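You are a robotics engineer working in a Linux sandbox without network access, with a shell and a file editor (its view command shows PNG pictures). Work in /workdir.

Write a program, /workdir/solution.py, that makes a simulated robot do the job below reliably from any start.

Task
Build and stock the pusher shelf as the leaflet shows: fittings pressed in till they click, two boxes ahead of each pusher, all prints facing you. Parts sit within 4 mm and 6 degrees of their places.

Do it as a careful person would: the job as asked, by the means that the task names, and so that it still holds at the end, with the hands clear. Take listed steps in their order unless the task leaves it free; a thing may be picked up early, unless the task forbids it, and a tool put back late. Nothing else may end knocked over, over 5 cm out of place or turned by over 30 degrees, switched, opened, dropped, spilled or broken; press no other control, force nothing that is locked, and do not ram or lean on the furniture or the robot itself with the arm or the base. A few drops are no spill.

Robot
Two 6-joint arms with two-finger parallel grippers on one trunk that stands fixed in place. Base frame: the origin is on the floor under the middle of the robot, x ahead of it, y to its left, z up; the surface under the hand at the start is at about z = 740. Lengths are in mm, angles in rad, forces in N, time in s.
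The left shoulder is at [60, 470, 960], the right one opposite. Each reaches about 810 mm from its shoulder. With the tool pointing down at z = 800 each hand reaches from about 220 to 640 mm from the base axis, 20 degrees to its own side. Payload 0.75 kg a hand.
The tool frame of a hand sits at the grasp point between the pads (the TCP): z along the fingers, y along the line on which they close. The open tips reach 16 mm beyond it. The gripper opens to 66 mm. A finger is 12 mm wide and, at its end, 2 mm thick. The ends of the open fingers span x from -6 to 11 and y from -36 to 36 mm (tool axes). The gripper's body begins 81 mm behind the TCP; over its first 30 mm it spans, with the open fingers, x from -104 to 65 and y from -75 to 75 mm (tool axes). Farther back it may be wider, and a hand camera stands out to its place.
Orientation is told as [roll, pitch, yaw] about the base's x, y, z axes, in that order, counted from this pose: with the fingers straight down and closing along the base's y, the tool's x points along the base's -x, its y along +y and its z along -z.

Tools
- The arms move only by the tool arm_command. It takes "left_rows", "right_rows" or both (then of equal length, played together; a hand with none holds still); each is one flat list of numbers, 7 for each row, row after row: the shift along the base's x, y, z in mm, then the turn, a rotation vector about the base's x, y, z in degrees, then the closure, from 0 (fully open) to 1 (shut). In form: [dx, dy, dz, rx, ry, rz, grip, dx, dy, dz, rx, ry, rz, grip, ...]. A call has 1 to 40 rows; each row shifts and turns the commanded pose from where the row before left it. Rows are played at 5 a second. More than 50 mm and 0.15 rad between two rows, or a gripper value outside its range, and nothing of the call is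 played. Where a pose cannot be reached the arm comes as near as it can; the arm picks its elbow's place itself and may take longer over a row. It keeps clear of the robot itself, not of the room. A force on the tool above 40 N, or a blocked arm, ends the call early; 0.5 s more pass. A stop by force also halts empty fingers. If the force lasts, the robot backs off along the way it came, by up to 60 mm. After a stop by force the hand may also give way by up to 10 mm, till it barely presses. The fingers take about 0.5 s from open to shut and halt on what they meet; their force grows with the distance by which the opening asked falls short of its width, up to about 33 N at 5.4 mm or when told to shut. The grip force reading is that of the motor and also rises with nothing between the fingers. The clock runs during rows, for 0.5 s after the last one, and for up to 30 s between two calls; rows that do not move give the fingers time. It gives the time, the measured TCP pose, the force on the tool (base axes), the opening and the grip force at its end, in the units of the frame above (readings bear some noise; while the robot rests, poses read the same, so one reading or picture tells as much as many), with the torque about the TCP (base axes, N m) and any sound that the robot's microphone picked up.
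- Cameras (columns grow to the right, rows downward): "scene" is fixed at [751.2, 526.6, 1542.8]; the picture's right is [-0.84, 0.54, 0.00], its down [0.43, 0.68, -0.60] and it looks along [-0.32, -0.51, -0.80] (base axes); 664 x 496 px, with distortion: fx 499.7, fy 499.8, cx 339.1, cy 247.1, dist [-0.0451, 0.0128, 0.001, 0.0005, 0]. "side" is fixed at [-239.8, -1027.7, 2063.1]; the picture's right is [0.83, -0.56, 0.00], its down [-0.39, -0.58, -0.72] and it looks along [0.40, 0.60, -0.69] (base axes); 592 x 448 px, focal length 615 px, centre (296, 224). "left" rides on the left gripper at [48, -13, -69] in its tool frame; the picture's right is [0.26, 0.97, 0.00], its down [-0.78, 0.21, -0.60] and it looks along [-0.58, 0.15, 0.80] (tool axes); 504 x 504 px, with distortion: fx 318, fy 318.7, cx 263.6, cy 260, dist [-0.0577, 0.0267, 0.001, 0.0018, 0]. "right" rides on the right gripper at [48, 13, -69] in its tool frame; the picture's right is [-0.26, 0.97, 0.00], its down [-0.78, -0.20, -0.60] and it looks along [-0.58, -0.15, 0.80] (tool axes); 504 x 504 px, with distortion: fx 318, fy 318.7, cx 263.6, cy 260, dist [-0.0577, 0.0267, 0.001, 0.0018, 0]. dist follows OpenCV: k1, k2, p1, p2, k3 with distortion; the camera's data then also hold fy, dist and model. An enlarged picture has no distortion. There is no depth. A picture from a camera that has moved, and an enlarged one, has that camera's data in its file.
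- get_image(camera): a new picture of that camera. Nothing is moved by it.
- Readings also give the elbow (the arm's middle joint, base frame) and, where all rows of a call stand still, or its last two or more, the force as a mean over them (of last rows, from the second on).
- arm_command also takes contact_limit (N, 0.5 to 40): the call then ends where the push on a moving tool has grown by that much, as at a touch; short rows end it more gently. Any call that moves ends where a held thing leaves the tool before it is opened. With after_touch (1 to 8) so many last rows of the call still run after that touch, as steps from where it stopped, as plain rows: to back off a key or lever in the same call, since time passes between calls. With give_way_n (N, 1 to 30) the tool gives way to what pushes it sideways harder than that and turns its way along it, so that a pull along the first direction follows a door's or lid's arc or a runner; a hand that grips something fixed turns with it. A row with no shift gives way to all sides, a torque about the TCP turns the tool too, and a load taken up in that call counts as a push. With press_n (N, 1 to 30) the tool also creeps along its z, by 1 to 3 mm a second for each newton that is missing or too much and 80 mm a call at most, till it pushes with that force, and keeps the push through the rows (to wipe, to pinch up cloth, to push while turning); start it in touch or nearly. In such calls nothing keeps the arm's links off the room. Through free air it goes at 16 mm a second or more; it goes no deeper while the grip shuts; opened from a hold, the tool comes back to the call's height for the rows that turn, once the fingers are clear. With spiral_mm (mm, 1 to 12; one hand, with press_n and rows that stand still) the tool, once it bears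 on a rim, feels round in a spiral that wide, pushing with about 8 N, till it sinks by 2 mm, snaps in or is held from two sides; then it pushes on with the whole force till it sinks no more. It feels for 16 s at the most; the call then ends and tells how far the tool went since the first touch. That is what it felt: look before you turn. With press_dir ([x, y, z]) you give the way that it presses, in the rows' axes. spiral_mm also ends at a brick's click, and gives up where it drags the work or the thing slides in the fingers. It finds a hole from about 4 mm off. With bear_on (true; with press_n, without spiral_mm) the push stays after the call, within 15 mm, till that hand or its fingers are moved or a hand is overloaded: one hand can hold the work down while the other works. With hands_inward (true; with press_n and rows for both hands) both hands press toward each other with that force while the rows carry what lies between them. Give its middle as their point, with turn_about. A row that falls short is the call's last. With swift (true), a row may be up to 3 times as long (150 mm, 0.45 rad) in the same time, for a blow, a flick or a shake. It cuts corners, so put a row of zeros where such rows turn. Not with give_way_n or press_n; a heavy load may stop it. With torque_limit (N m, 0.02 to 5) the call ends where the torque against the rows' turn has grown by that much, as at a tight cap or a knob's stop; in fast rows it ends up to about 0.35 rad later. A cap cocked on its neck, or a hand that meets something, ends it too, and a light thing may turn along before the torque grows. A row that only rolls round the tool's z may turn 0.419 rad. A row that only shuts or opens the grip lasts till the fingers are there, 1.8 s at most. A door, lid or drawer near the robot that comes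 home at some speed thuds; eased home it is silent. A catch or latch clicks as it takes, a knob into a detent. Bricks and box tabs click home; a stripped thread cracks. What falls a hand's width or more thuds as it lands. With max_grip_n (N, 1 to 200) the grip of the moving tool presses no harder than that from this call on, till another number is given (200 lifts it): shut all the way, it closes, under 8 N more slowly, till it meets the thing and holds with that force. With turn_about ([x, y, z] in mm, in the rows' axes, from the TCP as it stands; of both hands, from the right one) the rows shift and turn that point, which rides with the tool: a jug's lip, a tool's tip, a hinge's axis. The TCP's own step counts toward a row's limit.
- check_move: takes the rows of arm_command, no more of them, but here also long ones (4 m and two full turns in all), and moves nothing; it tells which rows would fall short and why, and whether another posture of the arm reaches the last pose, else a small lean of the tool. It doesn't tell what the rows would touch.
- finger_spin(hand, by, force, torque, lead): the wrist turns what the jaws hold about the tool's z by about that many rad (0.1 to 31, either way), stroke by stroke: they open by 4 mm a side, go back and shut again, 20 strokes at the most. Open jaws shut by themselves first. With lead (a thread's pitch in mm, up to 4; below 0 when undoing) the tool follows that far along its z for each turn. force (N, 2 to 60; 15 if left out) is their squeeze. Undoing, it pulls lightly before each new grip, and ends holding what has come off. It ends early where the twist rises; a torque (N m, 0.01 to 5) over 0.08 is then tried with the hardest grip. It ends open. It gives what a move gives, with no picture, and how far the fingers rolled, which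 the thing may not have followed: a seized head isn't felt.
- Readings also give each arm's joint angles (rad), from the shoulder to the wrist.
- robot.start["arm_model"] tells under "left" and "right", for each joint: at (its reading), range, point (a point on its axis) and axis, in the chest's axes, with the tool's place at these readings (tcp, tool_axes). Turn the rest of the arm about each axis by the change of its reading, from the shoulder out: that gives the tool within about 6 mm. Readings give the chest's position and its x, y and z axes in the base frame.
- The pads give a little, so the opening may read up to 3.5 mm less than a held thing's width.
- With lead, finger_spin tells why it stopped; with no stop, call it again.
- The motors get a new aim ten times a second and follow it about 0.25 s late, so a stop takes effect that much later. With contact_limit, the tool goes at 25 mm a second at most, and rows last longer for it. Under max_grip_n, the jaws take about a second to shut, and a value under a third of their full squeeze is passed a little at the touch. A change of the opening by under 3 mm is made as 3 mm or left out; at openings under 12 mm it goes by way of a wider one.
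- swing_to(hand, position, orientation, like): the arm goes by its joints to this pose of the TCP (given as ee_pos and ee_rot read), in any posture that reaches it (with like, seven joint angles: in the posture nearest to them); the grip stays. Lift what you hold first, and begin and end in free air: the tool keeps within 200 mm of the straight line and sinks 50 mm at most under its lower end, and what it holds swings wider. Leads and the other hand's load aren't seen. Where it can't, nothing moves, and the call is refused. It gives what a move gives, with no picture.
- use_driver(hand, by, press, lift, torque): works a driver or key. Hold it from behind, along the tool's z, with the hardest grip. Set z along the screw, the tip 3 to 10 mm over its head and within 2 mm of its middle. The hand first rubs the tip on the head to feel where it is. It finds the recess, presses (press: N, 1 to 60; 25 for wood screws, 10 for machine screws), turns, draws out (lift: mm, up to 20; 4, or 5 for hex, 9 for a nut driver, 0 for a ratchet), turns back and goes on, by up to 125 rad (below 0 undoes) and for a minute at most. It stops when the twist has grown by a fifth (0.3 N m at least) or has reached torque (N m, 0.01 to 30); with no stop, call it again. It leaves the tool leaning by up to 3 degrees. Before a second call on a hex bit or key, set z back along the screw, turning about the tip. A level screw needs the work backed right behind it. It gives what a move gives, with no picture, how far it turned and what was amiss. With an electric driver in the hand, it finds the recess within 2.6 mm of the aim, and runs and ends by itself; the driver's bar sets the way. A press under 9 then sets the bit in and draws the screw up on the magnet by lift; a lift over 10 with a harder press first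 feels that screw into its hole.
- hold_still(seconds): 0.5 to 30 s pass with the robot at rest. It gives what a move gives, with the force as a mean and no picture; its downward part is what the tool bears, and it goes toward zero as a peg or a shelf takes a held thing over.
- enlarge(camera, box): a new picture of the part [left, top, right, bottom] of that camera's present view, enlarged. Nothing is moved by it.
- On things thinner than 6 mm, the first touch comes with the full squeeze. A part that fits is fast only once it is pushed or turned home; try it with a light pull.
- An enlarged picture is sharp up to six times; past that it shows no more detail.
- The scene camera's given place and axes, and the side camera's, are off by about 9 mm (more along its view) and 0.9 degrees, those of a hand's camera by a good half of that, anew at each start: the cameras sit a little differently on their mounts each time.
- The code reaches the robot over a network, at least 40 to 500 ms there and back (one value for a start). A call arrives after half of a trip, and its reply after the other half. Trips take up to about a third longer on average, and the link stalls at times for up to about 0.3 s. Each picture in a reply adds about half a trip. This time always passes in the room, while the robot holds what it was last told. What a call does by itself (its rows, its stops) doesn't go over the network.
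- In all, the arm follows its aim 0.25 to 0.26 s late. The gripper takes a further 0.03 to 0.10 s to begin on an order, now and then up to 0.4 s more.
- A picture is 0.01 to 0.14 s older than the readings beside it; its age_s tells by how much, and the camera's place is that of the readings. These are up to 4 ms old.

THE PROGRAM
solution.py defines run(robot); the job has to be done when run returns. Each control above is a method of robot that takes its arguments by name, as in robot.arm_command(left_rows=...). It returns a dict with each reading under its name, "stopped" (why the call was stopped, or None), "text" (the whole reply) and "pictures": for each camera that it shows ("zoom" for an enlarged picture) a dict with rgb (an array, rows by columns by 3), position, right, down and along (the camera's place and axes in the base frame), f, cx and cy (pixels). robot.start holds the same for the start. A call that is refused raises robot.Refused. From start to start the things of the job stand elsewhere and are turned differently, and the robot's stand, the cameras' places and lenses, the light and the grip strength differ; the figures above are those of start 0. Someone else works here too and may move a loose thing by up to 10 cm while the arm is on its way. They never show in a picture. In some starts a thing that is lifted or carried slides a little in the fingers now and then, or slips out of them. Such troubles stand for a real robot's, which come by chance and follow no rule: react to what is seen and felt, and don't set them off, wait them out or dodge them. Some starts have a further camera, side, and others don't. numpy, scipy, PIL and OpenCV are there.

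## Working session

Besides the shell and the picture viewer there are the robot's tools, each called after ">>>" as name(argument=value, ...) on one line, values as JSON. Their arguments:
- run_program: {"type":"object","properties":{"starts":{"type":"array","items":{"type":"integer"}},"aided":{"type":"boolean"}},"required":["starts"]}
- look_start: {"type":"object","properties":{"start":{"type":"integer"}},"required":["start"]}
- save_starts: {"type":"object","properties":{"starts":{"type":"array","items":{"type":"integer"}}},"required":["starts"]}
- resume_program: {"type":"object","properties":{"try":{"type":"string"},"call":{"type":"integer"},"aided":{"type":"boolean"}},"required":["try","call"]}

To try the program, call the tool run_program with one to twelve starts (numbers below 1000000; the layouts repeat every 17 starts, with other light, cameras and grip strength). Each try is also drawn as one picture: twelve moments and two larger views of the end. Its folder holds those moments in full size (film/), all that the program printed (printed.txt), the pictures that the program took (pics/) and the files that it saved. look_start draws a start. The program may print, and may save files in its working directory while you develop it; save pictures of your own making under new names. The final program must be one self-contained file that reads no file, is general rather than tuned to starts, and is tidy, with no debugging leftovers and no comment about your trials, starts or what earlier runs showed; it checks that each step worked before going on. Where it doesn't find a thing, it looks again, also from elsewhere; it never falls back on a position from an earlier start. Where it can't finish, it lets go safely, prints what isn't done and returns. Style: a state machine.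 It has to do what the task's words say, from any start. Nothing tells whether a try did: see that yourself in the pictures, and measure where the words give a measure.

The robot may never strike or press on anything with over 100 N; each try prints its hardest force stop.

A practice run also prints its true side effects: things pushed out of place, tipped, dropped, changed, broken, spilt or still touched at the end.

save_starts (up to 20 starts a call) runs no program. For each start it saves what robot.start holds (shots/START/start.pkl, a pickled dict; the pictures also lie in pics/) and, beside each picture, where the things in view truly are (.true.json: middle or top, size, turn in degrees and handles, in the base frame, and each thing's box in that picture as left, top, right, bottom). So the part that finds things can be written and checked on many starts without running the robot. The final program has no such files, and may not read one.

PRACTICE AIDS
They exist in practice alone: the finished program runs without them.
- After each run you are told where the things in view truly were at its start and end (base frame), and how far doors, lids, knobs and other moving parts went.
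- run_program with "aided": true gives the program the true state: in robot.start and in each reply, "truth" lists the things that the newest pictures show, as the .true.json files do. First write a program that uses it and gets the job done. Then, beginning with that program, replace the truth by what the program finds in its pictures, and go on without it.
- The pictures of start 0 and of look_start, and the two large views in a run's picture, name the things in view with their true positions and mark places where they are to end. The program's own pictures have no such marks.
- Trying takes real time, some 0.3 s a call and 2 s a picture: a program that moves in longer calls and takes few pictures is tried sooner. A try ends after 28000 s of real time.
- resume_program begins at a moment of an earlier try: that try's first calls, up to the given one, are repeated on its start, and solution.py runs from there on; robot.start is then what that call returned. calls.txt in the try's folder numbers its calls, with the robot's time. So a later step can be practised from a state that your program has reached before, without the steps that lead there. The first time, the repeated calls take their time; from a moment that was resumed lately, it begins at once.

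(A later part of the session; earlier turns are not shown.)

```bash
cd /workdir; wc -l src/*; cat tmp/mk.log | tail; ls tmp/sights_048* 2>/dev/null; nproc; free -g
```

```text
   162 src/a_geometry.py
   309 src/b_shapes.py
   450 src/c_vision.py
   233 src/d_arm.py
   465 src/e_plan.py
   208 src/f_eyes.py
   557 src/g_job.py
  2384 total
tmp/sights_048_start51.pkl
tmp/sights_048_start52.pkl
tmp/sights_048_start54.pkl
2
               total        used        free      shared  buff/cache   available
Mem:               3           0           2           0           1           3
Swap:              0           0           0
```

```bash
cd /workdir; cat src/g_job.py
```

```text
# --------------------------------------------------------------------------------------------------- job

# How the helper best looks at a part that goes in: azimuth, elevation and distance.
OUTLOOKS = {"fence": (-62, 36, 300), "strip": (-55, 28, 300), "flag": (-50, 28, 330)}
# How high over its seat a fitting may be let go, and how hard a part is pressed in the fingers and under them.
ENTERED = {"track": 4.7, "divider": 3.3, "fence": 6, "strip": 8, "flag": 5}
PRESS_HELD = {"track": 8, "divider": 26, "fence": 29, "strip": 12, "flag": 26}
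PRESS_FREE = {**dict.fromkeys(CLICKING, 32), "strip": 12, **dict.fromkeys(BOX_LOOKS, 9)}


class Job:
    """The state machine.  Each state is a method that does one step, checks it and gives the next state."""

    TROUBLES = 25

    def __init__(self, robot):
        self.link = Link(robot)
        self.arms = {side: Arm(self.link, side) for side in SIGN}
        self.world = World(self.arms)
        self.eyes = Eyes(self.link, self.world)
        self.builder, self.helper = self.arms[BUILDER], self.arms[HELPER]
        self.todo = list(STEPS)
        self.unread = []
        self.plan = self.focus = None
        self.troubles = self.retries = self.presses = 0

    def run(self, state=None):
        state = state or self.calibrate
        while state:
            try:
                state = state()
            except Trouble as trouble:
                print(f"Trouble: {trouble}")
                self.troubles += 1
                state = self.recover if self.troubles < self.TROUBLES + 4 else self.report if state == self.give_up else self.give_up

    # -- moving about

    def move(self, arm, joints):
        """Takes an arm along a free route; the other arm makes room if it has nothing to hold."""
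        other = self.arms[OTHER[arm.side]]
        crowded = arm.blocks(joints).gap(other.blocks(), 40) < 40
        route = None if crowded and not other.load else self.world.route(arm, joints)
        if route is None and not other.load:
            self.send_home(other)
            route = self.world.route(arm, joints)
        if route is None:
            raise Trouble(f"the {arm.side} arm has no free way")
        arm.follow(route)

    def send_home(self, arm):
        if abs(arm.joints - HOME[arm.side]).max() > 0.1:
            route = self.world.route(arm, HOME[arm.side])
            if route is None:
                raise Trouble(f"the {arm.side} arm has no free way home")
            arm.follow(route)

    def hover(self, arm, tool, heights=(70, 95, 120, 150)):
        """Brings the tool to the least height above a pose at which all is clear, with the other arm out of the way."""
        other = self.arms[OTHER[arm.side]]
        if not other.load and arm.blocks(solve_joints(arm.side, tool)).gap(other.blocks(), 60) < 60:
            self.send_home(other)
        options = [solve_joints(arm.side, raised(arm.side, tool, height)) for height in heights]
        gaps = arm.blocks(np.array(options)).gap(self.world.obstacles(), 18)
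        self.move(arm, options[gaps.argmax()])

    def tour(self, viewpoints, centre=(0, 0), sides=SIGN):
        """Views from each of these viewpoints, about a centre, that the free arms can take."""
        views = []
        for arm in (self.arms[side] for side in sides if not self.arms[side].load):
            sign = SIGN[arm.side]
            arm.open_to(FULL_OPENING)
            for x, y, *angles in np.array(viewpoints) * [1, sign, sign, 1, 1, sign]:
                joints = self.world.viewpoint(arm, (centre[X] + x, centre[Y] + y, TABLE), *angles)
                if joints is not None:
                    self.move(arm, joints)
                    views.append(self.eyes.look(arm))
            self.send_home(arm)
        return views

    def missing(self, *kinds):
        """How many things of each kind are needed but not known."""
        needed = Counter(step.kind for step in self.todo if not kinds or step.kind in kinds)
        return needed - Counter(thing.kind for thing in self.world.things if thing not in self.world.built)

    def varied(self, viewpoints):
        """After a trouble, things are looked at from other places than before."""
        return np.array(viewpoints) + self.world.random.normal(0, (25, 25, 15, 5, 15, 10), np.shape(viewpoints)) * (self.troubles > 0)

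    def note_prints(self, views, things):
        self.unread += [box for box in things if box.kind in BOX_LOOKS and read_prints(views, box, self.world.things) < 0.5]

    # -- states: getting to know the table

    def calibrate(self):
        """Finds each camera's place on its hand."""
        for arm in self.arms.values():
            arm.offsets = arm.usual_offsets = np.zeros(6)
            arm.rise(max(1040 - arm.tool[Z, 3], 1))
        for arm in self.arms.values():
            arm.follow([HOME[arm.side]])
        for arm in self.arms.values():
            arm.follow([solve_joints(arm.side, shift(560, 220 * SIGN[arm.side], 1050) @ turn(Y, -45 * DEG) @ TOOL_DOWN)])
            widths = {}
            for opening in (40, 16):
                arm.open_to(opening)
                widths[self.eyes.look(arm)] = arm.width
            if share(calibrate_mount(arm, widths)) < 0.4:
                raise Trouble(f"the {arm.side} camera does not show the fingers clearly")
        return self.survey

    def survey(self):
        """Calibrates the joints on the deck, and finds everything on the table."""
        world, eyes = self.world, self.eyes
        world.things = []
        views = self.tour(self.varied(TABLE_VIEWS))
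        sightings = sight_deck(views)
        if not sightings:
            raise Trouble("the deck is not to be seen")
        closer = self.tour(self.varied(DECK_VIEWS), np.median([pose[:2, 3] for pose in sightings.values()], 0))
        views += closer
        world.deck = calibrate_on_deck(self.arms, {**sightings, **sight_deck(closer)})
        world.things = [world.deck]
        eyes.recalibrate(views, (8, 5, 3, 3))
        eyes.find(views, {"stand": 1, **self.missing(*BOX_LOOKS)}, TABLE_REGION)
        eyes.recalibrate(views, (8, 5, 3, 3))
        world.stand = next((thing for thing in world.things if thing.kind == "stand"), None)
        if world.stand is None or self.missing(*BOX_LOOKS).total() > 1:
            world.stand = None
            raise Trouble("the stand and the boxes are not all to be seen")
        eyes.find_stand_parts(views)
        eyes.find(views, self.missing(), TABLE_REGION)
        corners = join([thing.hull for thing in world.things]).corners()[..., :2]
        world.bounds = np.array([corners.min((0, 1)) - [0, 15], corners.max((0, 1))])
        eyes.find_leaflet(views)
        self.note_prints(views, world.loose)
        return self.search if self.missing() else self.choose

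    def search(self):
        """Looks again: around the place where something went wrong, then all over the table, and last in the stand."""
        world, views, known = self.world, [], list(self.world.things)
        if self.focus is not None:
            views = self.tour(self.varied(CLOSE_VIEWS), self.focus, sorted(SIGN, key=lambda side: norm(SHOULDER[side][:2] - self.focus))[:1])
            self.eyes.audit(views)
            self.eyes.find(views, self.missing(), self.focus + [[-230], [230]], toppled=True)
        if self.missing() or self.focus is None:
            views += self.tour(self.varied(TABLE_VIEWS))
            self.eyes.audit(views)
            self.eyes.find(views, self.missing(), TABLE_REGION, toppled=True)
            world.expect_in_stand(self.missing(*IN_STAND))
        self.note_prints(views, [thing for thing in world.things if thing not in known])
        self.focus = None
        return self.choose

    def read_box(self):
        """Looks squarely at both broad faces of a box whose front is in doubt."""
        box, views = self.plan.thing, []
        arm = self.arms[self.plan.legs[0].side]
        arm.open_to(FULL_OPENING)
        for normal in (box.pose[:3, Y], -box.pose[:3, Y]):
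            points = box.middle + 16 * normal + np.outer((-20, 0, 20), box.pose[:3, Z])
            joints = self.world.viewpoint(arm, box.middle, np.arctan2(normal[Y], normal[X]) / DEG + 180, 55, 260, points=points)
            if joints is not None and normal[Z] > -0.5:
                self.move(arm, joints)
                views.append(self.eyes.look(arm))
                self.eyes.confirm(views[-1:], box)
        read_prints(views, box, self.world.things)
        self.unread.remove(box)
        return self.choose

    # -- states: bringing a part

    def choose(self):
        world, self.plan, self.retries = self.world, None, 0
        if not self.todo or self.troubles >= self.TROUBLES:
            return self.park
        steps = [step for step in self.todo if step.stage == self.todo[0].stage]
        things = [thing for thing in world.loose if thing.kind == steps[0].kind]
        things = [thing for thing in things if thing in world.aboard] or things
        if not things:
            raise Trouble(f"no {steps[0].kind} is known")
        if world.deck_is_placed:
            self.plan = world.plan_part(steps, things)
        else:
            self.plan = world.plan_deck([step for step in self.todo if step.kind == "track"])
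        if not self.plan:
            raise Trouble(f"there is no way to go on with the {steps[0].name}")
        return self.read_box if self.plan.thing in self.unread else self.reach

    def reach(self):
        """Brings the fingers to their grip on the thing, looking twice on the way down."""
        thing, (side, grip, _) = self.plan.thing, self.plan.legs[0]
        arm = self.arms[side]

        def goal(height=0.0):
            return shift(z=height) @ (levelled(thing.pose @ grip.pose) if grip.width else thing.pose @ grip.pose)

        arm.open_to(max(grip.opening, 45))
        self.hover(arm, goal())
        expected = thing.middle
        self.eyes.confirm([self.eyes.look(arm)], thing, afresh=True)
        if norm(thing.middle - expected) > 12:
            raise Trouble(f"the {thing.kind} has been moved")
        arm.open_to(grip.opening)
        arm.go_straight(goal(22))
        if grip.width:
            self.eyes.confirm([self.eyes.look(arm)], thing)
        arm.home_in(goal(20), tolerance=1.5, tries=2)
        touches = thing is self.world.deck or not grip.width or apply(goal(), TIP)[Z] < TABLE + 2.5 + 4.8 * abs(goal()[Z, X])
        arm.go_straight(goal(3 if touches else 0.5), 8.0)
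        left = arm.home_in(goal(2.5 * touches), tolerance=1.2, height_weight=0.25 if touches else 0.7)
        if norm(left * [1, 1, 0.6 if touches else 1]) > 5:
            raise Trouble(f"the {side} hand does not get down to the {thing.kind}")
        if touches:
            arm.touch_down()
        return self.slide_deck if thing is self.world.deck else self.pick if grip.width else self.drag

    def pick(self):
        side, grip, _ = self.plan.legs[0]
        self.arms[side].take(self.plan.thing, grip)
        self.arms[side].rise(45)
        return self.next_leg()

    def next_leg(self):
        return self.hand_over if len(self.plan.legs) > 1 else self.insert if self.plan.step else self.set_down

    def drag(self):
        """Draws a flat thing along the table under the fingertips."""
        thing, (side, _, poses) = self.plan.thing, self.plan.legs[0]
        arm = self.arms[side]
        arm.push(6)
        arm.haul(poses[-1] @ invert(poses[0]) @ arm.tool)
        arm.ease()
        arm.rise(70)
        thing.pose = poses[-1]
        self.forget(thing)
        self.plan = None
        return self.search

    def slide_deck(self):
        """Takes the deck's weight, and slides and turns it in short moves, making up for how far it trails."""
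        world, deck, (side, grip, poses) = self.world, self.world.deck, self.plan.legs[0]
        arm, gripped = self.arms[side], apply(grip.pose, TIP)
        deck.moves += 1
        if deck.moves % 8 == 0:
            raise Trouble("the deck does not come to its place")
        arm.open_to(0)
        floor = apply(arm.tool, TIP)[Z]
        arm.take_weight(4)
        for pose in (*poses[2:-1:2], *[poses[-1]] * 4):
            lead = yaw_of(invert(deck.pose) @ arm.tool @ invert(grip.pose))
            tips = apply(invert(deck.pose) @ arm.tool, TIP)
            if arm.width < grip.width - 4 or abs(lead) > 28 * DEG or norm(tips - gripped) > 20 or TABLE + tips[Z] > floor + 4.5:
                break
            if norm(difference(deck.pose, pose) * [1, 1, 0, 0, 0, 150]) > 6:
                before = arm.tool
                arm.go_straight(pose @ shift(*tips[:2], floor + 1.5) @ turn(Z, lead) @ shift(*-gripped - (0, 0, TABLE)) @ grip.pose, 10.0)
                world.set_local_poses({deck: flattened(arm.tool @ invert(before) @ deck.pose)})
                views = [self.eyes.look(arm)]
                found = self.eyes.measure(views, {**self.eyes.landmarks(views, deck), deck: BORNE}, (40, *FAR))[deck]
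                world.set_local_poses({deck: flattened(deck.pose)})
                if found < FOUND:
                    break
        arm.ease()
        arm.open_to(grip.opening)
        arm.rise(75)
        self.eyes.confirm([self.eyes.look(arm)], deck, afresh=True)
        return self.choose

    def hand_over(self):
        thing, (giving, taking, *rest) = self.plan.thing, self.plan.legs
        giver, taker = self.arms[giving.side], self.arms[taking.side]

        def goal(distance):
            return thing.pose @ taking.grip.pose @ shift(z=-distance)

        self.move(giver, solve_joints(giver.side, giving.target @ giving.grip.pose))
        taker.open_to(taking.grip.opening + 8)
        self.move(taker, solve_joints(taker.side, goal(65)))
        self.eyes.confirm([self.eyes.look(taker), self.eyes.look(giver)], thing, afresh=True)
        taker.go_straight(goal(28))
        self.eyes.confirm([self.eyes.look(taker), self.eyes.look(giver)], thing)
        taker.home_in(goal(22), tolerance=1.5, tries=2)
        taker.go_straight(goal(0), 10.0)
        taker.home_in(goal(0), tolerance=1.2, tries=2)
        taker.take(thing, taking.grip)
        self.plan = self.plan._replace(legs=[taking, *rest])
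        giver.let_go(16)
        giver.go_straight(giver.tool @ shift(z=-giving.grip.opening - 25))
        return self.next_leg()

    def set_down(self):
        """Puts the held thing on a free place, or back into the stand."""
        world, thing, (side, _, target) = self.world, self.plan.thing, self.plan.legs[0]
        arm = self.arms[side]
        slot = invert(world.stand.pose) @ target if thing.shape.hull.at(target).gap(world.stand.hull, 1) < 0 else None

        def goal(height):
            return shift(z=height) @ (target if slot is None else world.stand.pose @ slot) @ invert(arm.load.pose)

        self.hover(arm, goal(0), (40, 70, 100))
        if slot is not None:
            views = [self.eyes.look(arm)]
            self.eyes.measure(views, self.eyes.landmarks(views, world.stand), NEAR)
        arm.go_straight(goal(15))
        arm.home_in(goal(14), tolerance=2.5 if slot is None else 1.0)
        arm.go_straight(goal(-1), 6.0, free=False)
        if (arm.tool - goal(0))[Z, 3] > 8 and self.retries < 5:
            raise Trouble(f"the {thing.kind} does not get down")
        arm.ease()
        arm.let_go(12)
        thing.pose, thing.moves = shift(*(thing.pose - target)[:2, 3]) @ target, thing.moves + 1
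        if slot is not None:
            thing.put_on(world.stand, slot)
        arm.rise(75)
        self.eyes.confirm([self.eyes.look(arm)], thing, afresh=True)
        return self.choose

    # -- states: building a part in

    def post_helper(self, thing, poses):
        """Puts the helper's camera where it sees the foot of a thing that is about to take these poses."""
        world = self.world
        corners = thing.shape.hull[:1].at(poses[-1]).corners()[0]
        points = corners[corners[:, Z].argsort()[:4]] + [0, 0, 14]
        tools = poses[[0, -1]] @ invert(thing.pose) @ self.builder.tool
        builder = join([arm_blocks(BUILDER, joints, self.builder.width) for joints in solve_joints(BUILDER, tools)])
        self.helper.open_to(FULL_OPENING)
        outlook = OUTLOOKS.get(thing.kind, (-60, 35, 300)) + world.random.uniform((-15, -3, -30), (15, 12, 30)) * (self.retries > 0)
        joints = world.viewpoint(self.helper, points.mean(0), *outlook, points=points, also=builder)
        if joints is None:
            raise Trouble(f"the place of the {thing.kind} cannot be watched")
        self.move(self.helper, joints)

    def watch(self, thing):
        return [self.eyes.look(self.builder), self.eyes.look(self.helper, (thing.middle + thing.pose[:3, 3]) / 2)]

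    def sight(self, thing):
        """Measures a thing against the deck with both cameras; gives its pose in the deck's frame."""
        self.eyes.confirm(self.watch(thing), self.world.deck, thing)
        return self.world.on_deck(thing)

    def line_up(self, thing, pose, tolerance):
        """Brings the held thing to a pose over the deck, by sight, till looking again changes little."""
        arm, world = self.builder, self.world

        def is_near(first, second):
            return abs(difference(first, second) * [1, 1, 0.5, 40, 40, 70]).max() < tolerance

        def approach():
            goal = world.deck.pose @ pose @ invert(arm.load.pose)
            gap = difference(arm.tool, goal)
            if norm(gap[:3]) > 6 or norm(gap[3:5]) > 1.2 * DEG:
                arm.go_straight(shift(z=1) @ goal, 12.0)
            arm.home_in(goal, arm.load.pose[:3, 3], 0.9 * tolerance, 6, 0.4)

        approach()
        for _ in range(3):
            expected, seen = world.on_deck(thing), self.sight(thing)
            if not is_near(seen, pose):
                approach()
            if is_near(seen, pose) or is_near(seen, expected):
                break

    def insert(self):
        """Brings the part over its seat, where the helper watches it; the clear fence shows only lower down."""
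        thing, arm, deck = self.plan.thing, self.builder, self.world.deck
        ways = deck.pose @ self.way_in()
        self.hover(arm, ways[0] @ invert(arm.load.pose), (0, 25, 50, 80))
        self.post_helper(thing, ways)
        self.eyes.confirm(self.watch(thing), deck, *[thing] * (thing.kind != "fence"), afresh=True)
        self.presses = 0
        return self.stock if thing.kind in BOX_LOOKS else self.fit_in

    def way_in(self):
        return way_in(self.plan.step) @ invert(self.plan.step.seat) @ self.plan.legs[0].target

    def fit_in(self):
        """Lowers a fitting into its pocket and presses it.

        If one end stays on the rim, it is drawn toward the other end; if all of it does, the hand feels for the way in.
        """
        thing, step, arm, deck = self.plan.thing, self.plan.step, self.builder, self.world.deck
        _, low, home = self.way_in()
        clicks, rim = self.link.clicks, DECK_TOP - step.seat[Z, 3]
        self.line_up(thing, low, 0.9)
        arm.go_straight(shift(*deck.pose[:3, :3] @ (home - low)[:3, 3]) @ arm.tool, 3.0, free=False)
        for attempt in range(4):
            arm.press(PRESS_HELD[thing.kind], arm.load.pose[:3, 3])
            arm.ease()
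            if self.link.clicks > clicks:
                self.release(self.plan.legs[0].target)
                return self.step_done
            seen = self.sight(thing)
            half = thing.shape.length * thing.shape.hull.halves[0] * (thing.kind != "flag")
            ends = apply(seen, [-half, half])
            heights = ends[:, Z] - step.seat[Z, 3]
            if (heights.mean() if thing.kind == "track" else heights.max()) < ENTERED[thing.kind]:
                self.release(between(seen, self.plan.legs[0].target, 2)[1])
                return self.press_home if thing.kind in CLICKING else self.check
            if attempt < 3 and heights.min() < rim - 2.5:
                toward = deck.pose[:3, :3] @ unit((ends[heights.argmin()] - ends[heights.argmax()]) * [1, 1, 0])
                arm.push(4)
                arm.haul(shift(*12 * toward) @ arm.tool)
            elif attempt == 0:
                arm.feel_in(10)
            else:
                break
        raise Trouble(f"the {step.name} does not go in")

    def release(self, seat):
        """Lets go of a fitting and draws back; the leaning strip is first nudged upright, so that it drops home."""
        thing, arm, deck = self.plan.thing, self.builder, self.world.deck
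        arm.let_go(5)
        thing.put_on(deck, seat)
        if thing.kind == "strip":
            arm.go_straight(shift(*3 * deck.pose[:3, Y]) @ arm.tool, 4.0, free=False)
        arm.go_straight(arm.tool @ shift(z=-25), 10.0)
        arm.rise(40)

    def stock(self):
        """Pushes the pusher back with the box, and lowers the box behind the fence."""
        thing, arm, world = self.plan.thing, self.builder, self.world
        high, back, down = self.way_in()
        ahead = [box for box in world.built if box.kind == thing.kind]

        def reaches(pose):
            arm.go_straight(world.deck.pose @ pose @ invert(arm.load.pose), 6.0, free=False)
            return world.on_deck(thing)[Z, 3] < pose[Z, 3] + 6

        self.line_up(thing, high, 2.0)
        reaches(back)
        for box in ahead:
            box.put_on(world.deck, shift(y=33) @ self.plan.step.seat)
        for _ in range(3):
            self.line_up(thing, back, 1.5)
            if reaches(shift(z=-20) @ back) and reaches(down):
                arm.let_go(8)
                thing.put_on(world.deck, self.plan.step.seat)
                for box in ahead:
                    box.put_on(world.deck, shift(y=28) @ self.plan.step.seat)
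                arm.rise(45)
                return self.press_home if ahead else self.check
            arm.rise(max(back[Z, 3] - world.on_deck(thing)[Z, 3], 1))
        raise Trouble(f"the {self.plan.step.name} does not go down")

    def press_home(self):
        """Presses a part down with the shut fingertips: till it clicks, or till it stands in its seat."""
        thing, arm = self.plan.thing, self.builder
        self.presses += 1
        top = 10 if thing.kind == "track" else thing.shape.hull.corners()[..., Z].max()
        grips = (self.world.touch(BUILDER, thing, aside * thing.shape.length * [1, 1, 0] + [0, 0, top]) for aside in (0, 28, -28))
        grip = next((grip for grip in grips if grip.merit > UNFIT / 2), None)
        if grip is None:
            raise Trouble(f"the {thing.kind} cannot be reached to press it")
        arm.open_to(0)
        self.hover(arm, thing.pose @ grip.pose, (35, 60, 90))
        arm.go_straight(shift(z=16) @ thing.pose @ grip.pose, 12.0)
        arm.home_in(shift(z=15) @ thing.pose @ grip.pose, tolerance=1.5, tries=2)
        clicks = self.link.clicks
        arm.go_straight(thing.pose @ grip.pose, 5.0, free=False)
        arm.press(PRESS_FREE[thing.kind])
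        arm.ease()
        arm.rise(60)
        thing.put_on(self.world.deck, between(thing.seat, self.plan.legs[0].target, 2)[1])
        return self.step_done if self.link.clicks > clicks else self.check

    def check(self):
        """Looks at a part that was let go without a click: it is in its seat, is pressed again or is taken up anew."""
        thing, target = self.plan.thing, self.plan.legs[0].target
        self.post_helper(thing, thing.pose[None])
        error = abs(difference(target, self.sight(thing)))
        is_near = error[:2].max() < 3.8 and norm(error[3:]) < 20 * DEG
        height = 0.7 if thing.kind in CLICKING else 2.5
        if is_near and error[Z] < height and norm(error[3:]) < (5.5 + self.presses) * DEG and (thing.kind not in CLICKING or self.presses > 1):
            return self.step_done
        if is_near and self.presses < 3:
            return self.press_home
        print(f"The {self.plan.step.name} is not in its seat.")
        self.troubles += 1
        thing.base = None
        return self.choose

    def step_done(self):
        if self.plan.thing.kind in CLICKING:
            self.plan.thing.put_on(self.world.deck, self.plan.legs[0].target)
        self.todo.remove(self.plan.step)
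        print(f"The {self.plan.step.name} is in.")
        return self.choose

    # -- states: after a trouble, and at the end

    def forget(self, thing):
        """Strikes a part whose place is in doubt off the list; the search begins where it was last."""
        self.focus = thing.middle[:2]
        thing.moves += thing.base is self.world.stand
        if thing is not self.world.deck and (thing.base is not self.world.stand or thing.moves > 1):
            self.world.things.remove(thing)

    def recover(self):
        """Draws the hands back.  A held part is tried again, and then put down; one left at its seat is checked."""
        world = self.world
        for arm in self.arms.values():
            if not arm.holding:
                arm.let_go(10)
        for arm in sorted(self.arms.values(), key=lambda arm: arm.holding):
            near = join([thing.hull for thing in world.things if world.holders.get(thing) is not arm]) + TABLE_TOP
            if arm.blocks().gap(near, 25) < 25:
                arm.back_off()
        if world.stand is None:
            return self.calibrate if self.troubles < 4 else self.report
        for thing, arm in world.holders.items():
            self.retries += 1
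            if self.retries > 3 or self.troubles >= self.TROUBLES:
                self.plan = world.plan_put_down(arm)
            return self.review if self.retries == 2 else self.next_leg()
        if self.plan:
            thing, step = self.plan.thing, self.plan.step
            if step and len(self.plan.legs) == 1 and norm((world.on_deck(thing) - step.seat)[:3, 3]) < 40 and self.retries < 5:
                self.retries += 1
                thing.put_on(world.deck, between(world.on_deck(thing), self.plan.legs[0].target, 2)[1])
                return self.check
            self.forget(thing)
        self.plan = None
        return self.search if self.troubles < self.TROUBLES else self.park

    def review(self):
        """While one hand holds a part, the other looks whether the deck has been moved."""
        world, holder = self.world, self.arms[self.plan.legs[0].side]
        self.send_home(holder)
        self.eyes.audit(self.tour(self.varied(CLOSE_VIEWS), world.deck.pose[:2, 3]))
        if self.plan.step and not world.deck_is_placed:
            self.plan = world.plan_put_down(holder)
        return self.next_leg()

    def give_up(self):
        """Lowers what is still held till it rests on something, and lets go."""
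        for thing, arm in self.world.holders.items():
            arm.send([(0, 0, -10, 0, 0, 0)] * int((thing.hull.corners()[..., Z].min() - TABLE) / 10 + 2), contact_limit=6)
            arm.let_go(12)
            arm.back_off()
        return self.report

    def park(self):
        for arm in self.arms.values():
            self.send_home(arm)
        return self.report

    def report(self):
        print("Not done: " + ", ".join(step.name for step in self.todo) if self.todo else "The shelf is built and stocked.")
        return None


def run(robot):
    Job(robot).run()
```

```bash
cd /workdir; cat src/d_arm.py; cat src/f_eyes.py
```

```text
# -------------------------------------------------------------------------------------------------- arms

Load = namedtuple("Load", "thing grip pose")
LEVER = np.array([1, 1, 1, 200, 200, 200])


def squared(pose, grip):
    """A thing's pose in the tool frame, once the fingers have centred it and squared it up between them."""
    pinch = shift(*apply(grip.pose, TIP))
    slip = difference(invert(grip.pose) @ pinch, pose @ pinch) * [1, 0, 1, 0, 1, 0]
    return shift(*TIP) @ twist(slip) @ shift(*-TIP) @ invert(grip.pose)


class Link:
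    """The robot's controls, with its newest readings and what it has heard."""

    def __init__(self, robot):
        self.robot = robot
        self.readings = dict(robot.start)
        self.clicks = 0

    def call(self, control, **arguments):
        try:
            reply = getattr(self.robot, control)(**arguments)
        except self.robot.Refused as refusal:
            raise Trouble(f"{control} was refused: {refusal}") from refusal
        self.readings.update(reply)
        self.clicks += any(sound in str(reply.get("heard")) for sound in ("snap", "click"))
        return reply


class Arm:
    """One arm.  Its joints and its tool are the true ones: the readings plus the calibrated offsets.

    A joint rests below the motor's aim by its sag, and trails it by its play, so the aim is kept count of.
    """

    SAG = np.array([0, -18, -11, 0, 1, 0]) * 1e-3
    PLAY = np.array([4, 13, 7, 2.5, 1.5, 5]) * 1e-3
    STIFFNESS = np.array([200.0, 265.0, 227.0, 40.0, 37.0, 25.0])

    def __init__(self, link, side):
        self.link, self.side = link, side
        self.offsets = self.usual_offsets = np.zeros(6)
        self.aim, self.burden = self.read_joints, np.zeros(6)
        self.closure = 0.0
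        self.load = None
        along = unit(np.array([-0.577, 0.1526 * SIGN[side], 0.8024]))
        right = unit(np.array([0.1526 * SIGN[side], 0.577, 0.0]))
        self.mount = make_pose(np.array([right, np.cross(along, right), along]).T, [47.9, -12.7 * SIGN[side], -69.1])

    def reading(self, name):
        return np.array(self.link.readings[f"{self.side}_{name}"], float)

    @property
    def read_joints(self):
        rotation = Rotation.from_euler("xyz", self.reading("ee_rot")).as_matrix()
        return solve_joints(self.side, make_pose(rotation, self.reading("ee_pos")) @ TOOL_DOWN)

    @property
    def joints(self):
        return self.read_joints + self.offsets

    @property
    def lead(self):
        return self.aim - self.read_joints

    @property
    def tool(self):
        return tool_pose(self.side, self.joints)

    @property
    def width(self):
        return float(self.reading("width"))

    @property
    def is_bearing(self):
        return self.reading("contact_force")[Z] > 9

    @property
    def holding(self):
        """Whether the fingers still have the width of their load between them."""
        return self.load is not None and max(0.6, self.load.grip.width - 4) < self.width < self.load.grip.width + 3

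    def blocks(self, joints=None):
        """The arm with its load, now or at other joint angles."""
        joints = self.joints if joints is None else joints
        body = arm_blocks(self.side, joints, self.width)
        return body + self.load.thing.shape.hull.at(tool_pose(self.side, joints) @ self.load.pose) if self.load else body

    def send(self, rows, **options):
        """Plays rows of shifts and turns; a stop, a pose out of reach or a lost load is trouble."""
        for first in range(0, len(rows), 40):
            flat = [float(value) for row in rows[first:first + 40] for value in (*row, self.closure)]
            reply = self.link.call("arm_command", **{f"{self.side}_rows": flat}, **options)
            short, lost = "out of reach" in reply["text"] and not options, self.load and not self.holding
            if reply["stopped"] or short or lost or options:
                self.aim, self.burden = self.read_joints - self.SAG * bool(reply["stopped"]), np.zeros(6)
            if self.load:
                self.load.thing.pose = self.tool @ self.load.pose
            if lost:
                raise Trouble(f"the {self.load.thing.kind} has left the {self.side} hand")
            if short:
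                raise Trouble(f"the {self.side} arm cannot reach that far")
            if reply["stopped"] and not options and (self.load or "left the tool" not in reply["stopped"]):
                raise Trouble(f"the {self.side} arm was stopped: {reply['stopped']}")

    def play(self, aims, stride):
        """Moves the motors' aim through joint angles."""
        rows, aims = [], [self.aim, *(np.array(aims) - self.offsets)]
        for first, last in zip(aims, aims[1:]):
            for count in itertools.count(1):
                poses = tool_pose(self.side, np.linspace(first, last, count + 1) + self.SAG)
                steps = difference(poses[:-1], poses[1:])
                if norm(steps[:, :3]).max() <= stride and norm(steps[:, 3:]).max() <= min(0.14, stride / 200):
                    break
            rows += list(steps / [1, 1, 1, DEG, DEG, DEG]) + [np.zeros(6)] * (stride > 30)
        self.aim = aims[-1]
        self.send(rows + [np.zeros(6)] * (1 + (stride > 10)))

    def follow(self, path, stride=45.0, free=True):
        """Moves through joint angles, leading each joint by its play; a free move also corrects the count of the aim."""
        self.offsets = self.usual_offsets + (self.offsets - self.usual_offsets) * np.exp(-norm(path[-1] - self.joints) ** 2)
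        mark, lead, aims = self.joints, np.clip(self.lead, -self.PLAY, self.PLAY), []
        for joints in path:
            moving = abs(joints - mark) > 0.001
            mark, lead = np.where(moving, joints, mark), np.where(moving, np.sign(joints - mark) * self.PLAY, lead)
            aims.append(joints + lead)
        self.play(aims, stride)
        if free:
            self.aim = self.aim - np.clip(0.45 * (path[-1] - self.joints), -stride / 1500, stride / 1500)

    def line_to(self, goal, stride):
        path = solve_joints(self.side, between(self.tool, goal, int(norm(difference(self.tool, goal) * LEVER) / stride) + 1))
        if joint_room(path[1:]).min() < min(-0.15, joint_room(path[0])):
            raise Trouble(f"the {self.side} arm cannot reach that far")
        return path[1:]

    def go_straight(self, goal, stride=20.0, free=True):
        self.follow(self.line_to(goal, stride), stride * 1.2, free)

    def haul(self, goal):
        """Moves the tool in a straight line and keeps up the force that it exerts."""
        self.play(self.line_to(goal, 10.0) + self.lead, 12.0)

    def home_in(self, goal, point=TIP, tolerance=1.0, tries=3, height_weight=0.7):
        """Brings a point of the tool frame, and the yaw, to their goal; gives what is left.

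        Small errors are taken up by the wrist and the shoulder alone, as the other joints stick.  Where the
        tool bears on something, it goes no lower.
        """
        weights, wanted_place = np.array([1, 1, height_weight, 70]), apply(goal, point)
        for attempt in itertools.count():
            if self.is_bearing:
                goal = shift(z=max((apply(self.tool, point) - apply(goal, point))[Z], 0)) @ goal
            error = difference(self.tool @ shift(*point), goal @ shift(*point))[[0, 1, 2, 5]]
            if abs(error * weights).max() < tolerance or attempt == tries:
                if self.is_bearing:
                    self.ease()
                return wanted_place - apply(self.tool, point)
            if norm(error[:2]) > 3:
                change = solve_joints(self.side, goal) - self.joints
            else:
                slopes = jacobian(self.side, self.joints, point)[[0, 1, 2, 5]]
                used, wanted = ([1, 3, 4, 5], [0, 1, 2, 3]) if abs(error * weights)[Z] > 0.7 * tolerance else ([3, 4, 5], [0, 1, 3])
                change = np.zeros(6)
                change[used] = np.linalg.solve(slopes[wanted][:, used], error[wanted])
            self.follow([self.joints + change], 8.0)

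    def rise(self, height):
        self.go_straight(raised(self.side, self.tool, height))

    def back_off(self):
        """Draws an empty hand back along its fingers, and lifts a full one, as far as the joints allow."""
        ways = ((0, 50), (25, 40)) if self.load else ((65, 0), (40, 30), (0, 60))
        goals = [raised(self.side, self.tool @ shift(z=-back), height) for back, height in ways]
        self.go_straight(max(goals, key=lambda goal: min(joint_room(solve_joints(self.side, goal)), -0.05)))

    def push(self, force, point=TIP):
        """Leans on a point with this much more downward force, giving each joint its share."""
        torques = jacobian(self.side, self.joints, point)[Z] * -force / 1000
        self.play([self.joints + self.lead + torques / self.STIFFNESS], 4.0)

    def press(self, limit, point=TIP):
        """Pushes down harder and harder, till something clicks or the force is at its limit."""
        clicks = self.link.clicks
        for _ in range(int(limit / 5) + 2):
            if self.link.clicks > clicks or self.reading("contact_force")[Z] > limit - 2:
                break
            self.push(5, point)

    def touch_down(self):
        """Lowers the tool till it sinks no more."""
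        for _ in range(4):
            height = self.tool[Z, 3]
            self.go_straight(shift(z=-3) @ self.tool, 4.0, free=False)
            if self.tool[Z, 3] > height - 1.2:
                break

    def take_weight(self, force):
        """Pulls up with this force, and from then on counts that pull as sag."""
        self.go_straight(shift(z=1) @ self.tool, 4.0, free=False)
        aim = self.aim
        self.push(-force)
        self.aim, self.burden = aim, self.aim - aim

    def feel_in(self, force):
        """Feels round for the opening that the load stands on the rim of."""
        self.send([np.zeros(6)], press_n=force, spiral_mm=4, press_dir=[0, 0, -1])

    def ease(self):
        """Takes back the force that the tool exerts."""
        self.aim, self.burden = self.aim + self.burden, np.zeros(6)
        self.play([self.joints], 10.0)

    def open_to(self, width):
        closure = float(np.clip(1 - width / FULL_OPENING, 0, 1))
        if closure != self.closure:
            self.closure = closure
            self.send([np.zeros(6)])

    def take(self, thing, grip):
        self.open_to(0)
        self.load = Load(thing, grip, squared(invert(self.tool) @ thing.pose, grip))
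        if not self.holding:
            raise Trouble(f"the {self.side} hand has missed the {thing.kind}")
        thing.base = None

    def let_go(self, play):
        self.load = None
        self.open_to(self.width + play)


# ----------------------------------------------------------------------------------------------- looking

FIXED = np.zeros(6)
ON_TABLE = np.array([4, 4, 0, 0, 0, 0.04])
IN_SLOT = np.array([1.5, 1.5, 1, 0.04, 0.015, 0.015])
BORNE = np.array([6, 6, 3, 0.02, 0.02, 0.12])
ON_DECK = np.array([2.5, 2.5, 2.5, 0.08, 0.04, 0.03])
JOINT_DRIFT = np.array([0.003, 0.003, 0.003, 0.006, 0.006, 0.006])
FAR, NEAR = (26, 16, 9, 5, 3), (18, 12, 12, 8, 5, 3, 3)
FOUND, SURE = 0.3, 0.45
# Pale and clear things are easily imagined in other things' edges, so more is asked of them.
LEAST_MERIT = {"track": 0.5, "divider": 0.7, "fence": 0.55, "strip": 0.55}

# Viewpoints of the left arm, mirrored for the right: x, y, azimuth, elevation, distance and roll.
DECK_VIEWS = ((0, 0, -10, 45, 380, 25), (0, 0, -85, 48, 340, -20), (0, 0, -125, 58, 350, 0), (0, 0, -45, 70, 330, 40))
CLOSE_VIEWS = ((0, 0, -30, 80, 360, 0), (0, 0, 15, 58, 340, 0), (0, 0, -85, 58, 340, 0))
TABLE_VIEWS = ((370, 60, -25, 78, 370, 0), (560, 60, -35, 62, 400, 0), (330, 330, 0, 80, 400, 0), (600, 340, 0, 68, 410, 0),
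               (480, 430, -75, 85, 400, 0), (480, 230, -80, 62, 370, 0), (480, 330, 70, 65, 360, 0))
TABLE_REGION = np.array([[190.0, -520.0], [850.0, 580.0]])


class Eyes:
    """Takes pictures with the hand cameras and brings the world up to date from them."""

    def __init__(self, link, world):
        self.link, self.world, self.arms = link, world, world.arms

    def look(self, arm, target=None, radius=110.0):
        """A view from where the hand is; with a target, the part around it enlarged."""
        if target is None:
            picture = self.link.call("get_image", camera=arm.side)["pictures"][arm.side]
        else:
            lens = self.link.robot.start["pictures"][arm.side]
            x, y, depth = apply(invert(arm.tool @ arm.mount), target)
            size = min(lens["rgb"].shape[:2])
            half = np.clip(radius * lens["f"] / depth, 45, size / 2)
            column, row = np.clip(np.array([x, y]) * lens["f"] / depth + [lens["cx"], lens["cy"]], half, size - half)
            box = [int(edge) for edge in (column - half, row - half, column + half, row + half)]
            picture = self.link.call("enlarge", camera=arm.side, box=box)["pictures"]["zoom"]
        view, other = View(picture, arm), self.arms[OTHER[arm.side]]
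        view.others = arm_blocks(other.side, other.joints, other.width)
        return view

    def measure(self, views, freedoms, reaches, steady=None):
        """Fits things, each with its freedom, and the drift of the joints, except those of a steady arm.

        Gives the share of each outline that fits.  Nothing is changed if the first thing is not there.
        """
        world, things = self.world, list(freedoms)
        starts = np.array([world.likely_pose(thing) for thing in things])
        pivots = np.array([make_pose(start[:3, :3], TIP) if thing in world.holders
                           else shift(*thing.shape.hull.at(start).corners().mean((0, 1))) for thing, start in zip(things, starts)])
        spreads = np.array([FIXED if side == steady else JOINT_DRIFT for side in self.arms] + list(freedoms.values()))
        initial = np.array([arm.offsets - arm.usual_offsets for arm in self.arms.values()] + [FIXED] * len(things))
        free = spreads > 0

        def place(values):
            motions = initial.copy()
            motions[free] = values
            for arm, drift in zip(self.arms.values(), motions):
                arm.offsets = arm.usual_offsets + drift
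            for view in views:
                arm = self.arms[view.side]
                view.pose = tool_pose(arm.side, view.joints + arm.offsets) @ arm.mount
            world.set_local_poses(dict(zip(things, pivots @ twist(motions[2:]) @ invert(pivots) @ starts)))

        around = [thing for thing in world.things if thing not in freedoms]
        match = fit(views, things, place, spreads[free], reaches, around, initial=initial[free], thorough=True)
        shares = {thing: share(match, index) for index, thing in enumerate(things)}
        if shares[things[0]] < FOUND:
            place(initial[free])
        world.set_local_poses({thing: start for thing, start in zip(things[1:], starts[1:])
                               if shares[thing] < (FOUND if thing in world.holders or thing.base else SURE)})
        return shares

    def freedom(self, thing):
        """How far a thing may have shifted and turned; the ends of the clear fence are too faint to trust."""
        world = self.world
        trust = np.array([0.4 if thing.kind == "fence" else 1, 1, 1, 1, 1, 1])
        if thing in world.holders:
            _, closing, along = abs(world.local_pose(thing)[:3, :3])
            return trust * np.append(2.5 - 2.1 * closing, 0.027 + 0.053 * closing - 0.015 * along)
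        if thing.base is world.stand:
            return trust * IN_SLOT
        return ON_DECK if thing in world.aboard else ON_TABLE

    def landmarks(self, views, *things):
        """Things, and the others near them that the views show, each with its freedom."""
        hulls = join([thing.hull for thing in things])
        near = [thing for thing in self.world.things if thing.kind != "leaflet" and not (thing.base and thing.kind in BOX_LOOKS)
                and thing not in self.world.holders and thing.hull.gap(hulls, 80) < 80 and any(view.shows(thing.hull.corners()).any() for view in views)]
        return {thing: FIXED if thing.base and thing not in things else self.freedom(thing) for thing in (*things, *near)}

    def with_riders(self, thing):
        """A thing with a wide freedom, and what it carries."""
        return {thing: 1.5 * self.freedom(thing), **{rider: FIXED for rider in self.world.things if rider.base is thing}}

    def catch(self, views, thing):
        """Tries a thing at several poses near its own, as it may have slid, and keeps the one that fits best."""
        world = self.world
        steady = OTHER[world.holders[thing].side] if thing in world.holders else None
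        freedoms = self.with_riders(thing)

        def present():
            return world.local_pose(thing), [arm.offsets for arm in self.arms.values()]

        def restore(pose, offsets):
            for arm, own in zip(self.arms.values(), offsets):
                arm.offsets = own
            world.set_local_poses({thing: pose})

        pose, offsets = best = present()
        guesses = list(pose @ shift(*thing.shape.slides.T))
        if steady:
            guesses += list(shift(*TIP) @ turn(Y, np.array([-15, -8, 8, 15]) * DEG) @ shift(*-TIP) @ pose)
        least = FOUND
        for k, guess in enumerate(guesses):
            restore(guess, offsets)
            found = self.measure(views, freedoms, FAR, steady)[thing] - 0.09 * (k > 0)
            if found > least:
                least, best = found, present()
            if least > 0.8:
                break
        restore(*best)

    def confirm(self, views, *things, afresh=False):
        """Measures things among their neighbours; it is trouble if one is not about where it was."""
        shares = dict.fromkeys(things, 0) if afresh else self.measure(views, self.landmarks(views, *things), NEAR)
        doubtful = [thing for thing in things if shares[thing] < SURE]
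        for thing in dict.fromkeys(thing.base if thing.base is self.world.stand else thing for thing in doubtful):
            self.catch(views, thing)
        if doubtful:
            shares = self.measure(views, self.landmarks(views, *things), NEAR)
        for thing in things:
            if shares[thing] < FOUND:
                raise Trouble(f"the {thing.kind} is not where it was")

    # -- finding things

    def find(self, views, wanted, region, toppled=False):
        """Searches a region for things that are not known yet, as many of each kind as are wanted."""
        world, wanted = self.world, Counter(wanted)
        chart = Chart([view.without(world.things) for view in views], *region)
        guesses = [guess for kind, count in wanted.items() for guess in
                   candidates(chart, kind, SHAPES[kind].rests[:None if toppled or kind == "divider" else 1], 2 * count + 2)]
        for merit, thing in sorted(guesses, key=lambda guess: -guess[0]):
            if merit > LEAST_MERIT.get(thing.kind, FOUND) and wanted[thing.kind] > 0 and world.has_room_for(thing):
                wanted[thing.kind] -= 1
                world.things.append(thing if thing.kind in BOX_LOOKS else polished(chart.views, thing))

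    def audit(self, views):
        """Finds deck and stand anew, and forgets the parts on the table that the views show to be gone."""
        world = self.world
        for base in (world.deck, world.stand):
            self.follow(views, base)
        for thing in (thing for thing in world.loose if not thing.base):
            shown = [view for view in best_views(views, thing) if view.shows(thing.hull.corners()).mean() > 0.7]
            if len(shown) > 1 and self.measure(shown, self.landmarks(shown, thing), NEAR)[thing] * (0.5 + likeness(shown, thing)) < SURE:
                world.things.remove(thing)

    def follow(self, views, base):
        """Looks for the deck or the stand at and around its old place; what it carries goes along."""
        world, old = self.world, base.pose
        chart = Chart(views, old[:2, 3] - 240, old[:2, 3] + 240)
        found = [rival.pose for merit, rival in candidates(chart, "slab" if base is world.deck else "stand", [np.eye(4)], 3) if merit > FOUND]
        best, least = old, FOUND
        for k, pose in enumerate([old, *found]):
            world.set_local_poses({base: pose @ turn(Z, np.pi * (pose[:2, X] @ old[:2, X] < 0))})
            shown = [view for view in best_views(views, base) if view.shows(base.hull.corners()).mean() > 0.6]
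            if len(shown) > 1:
                merit = self.measure(shown, self.with_riders(base), FAR)[base] - 0.03 * (k > 0)
                if merit > least:
                    best, least = base.pose, merit
            elif k == 0:
                break
        world.set_local_poses({base: best})

    def find_stand_parts(self, views):
        """Finds which way round the stand is, by its flag, and what it holds."""
        stand = self.world.stand

        def yellowness(pose):
            card = apply(pose @ IN_STAND["flag"], [(x, 0, z) for x in (-12, 0, 12) for z in (35, 55, 75)])
            return sum((view.shows(card) & hues(view.image)["yellow"][tuple(view.project(card).astype(int).clip(0, 500).T[::-1])]).sum()
                       for view in views)

        stand.pose = max((stand.pose, stand.pose @ turn(Z, np.pi)), key=yellowness)
        self.world.expect_in_stand(IN_STAND)

    def find_leaflet(self, views):
        """The leaflet's board stands behind the deck; if it is not seen, it is taken to be right behind it."""
        world = self.world
        back, (x, y) = world.deck.hull.corners()[..., X].max(), world.deck.pose[:2, 3]
        chart = Chart([view.without(world.things) for view in views], (x + 60, y - 200), (x + 330, y + 200))
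        boards = [Thing("leaflet", on_table(*pose[:2, 3], FACING_ROBOT + wrap(2 * (yaw_of(pose) - FACING_ROBOT)) / 2))
                  for pose in chart.search("leaflet", np.eye(4), 4)]
        guesses = [(share(settle(best_views(views, board, 5), board, reaches=(20, 12, 7, 4, 3))), board) for board in boards]
        guesses = [(found, board) for found, board in guesses if found > 0.45 and board.pose[X, 3] > back]
        world.things.append(max(guesses, key=lambda guess: guess[0])[1] if guesses
                            else Thing("leaflet", on_table(back + 50, y, FACING_ROBOT)))

    def recalibrate(self, views, reaches):
        things = [thing for thing in self.world.things if thing.kind in ("deck", "stand", *BOX_LOOKS)]
        fit(views, things, *calibration(self.arms, views, things, 0.5), reaches)
        for arm in self.arms.values():
            arm.usual_offsets = arm.offsets
```

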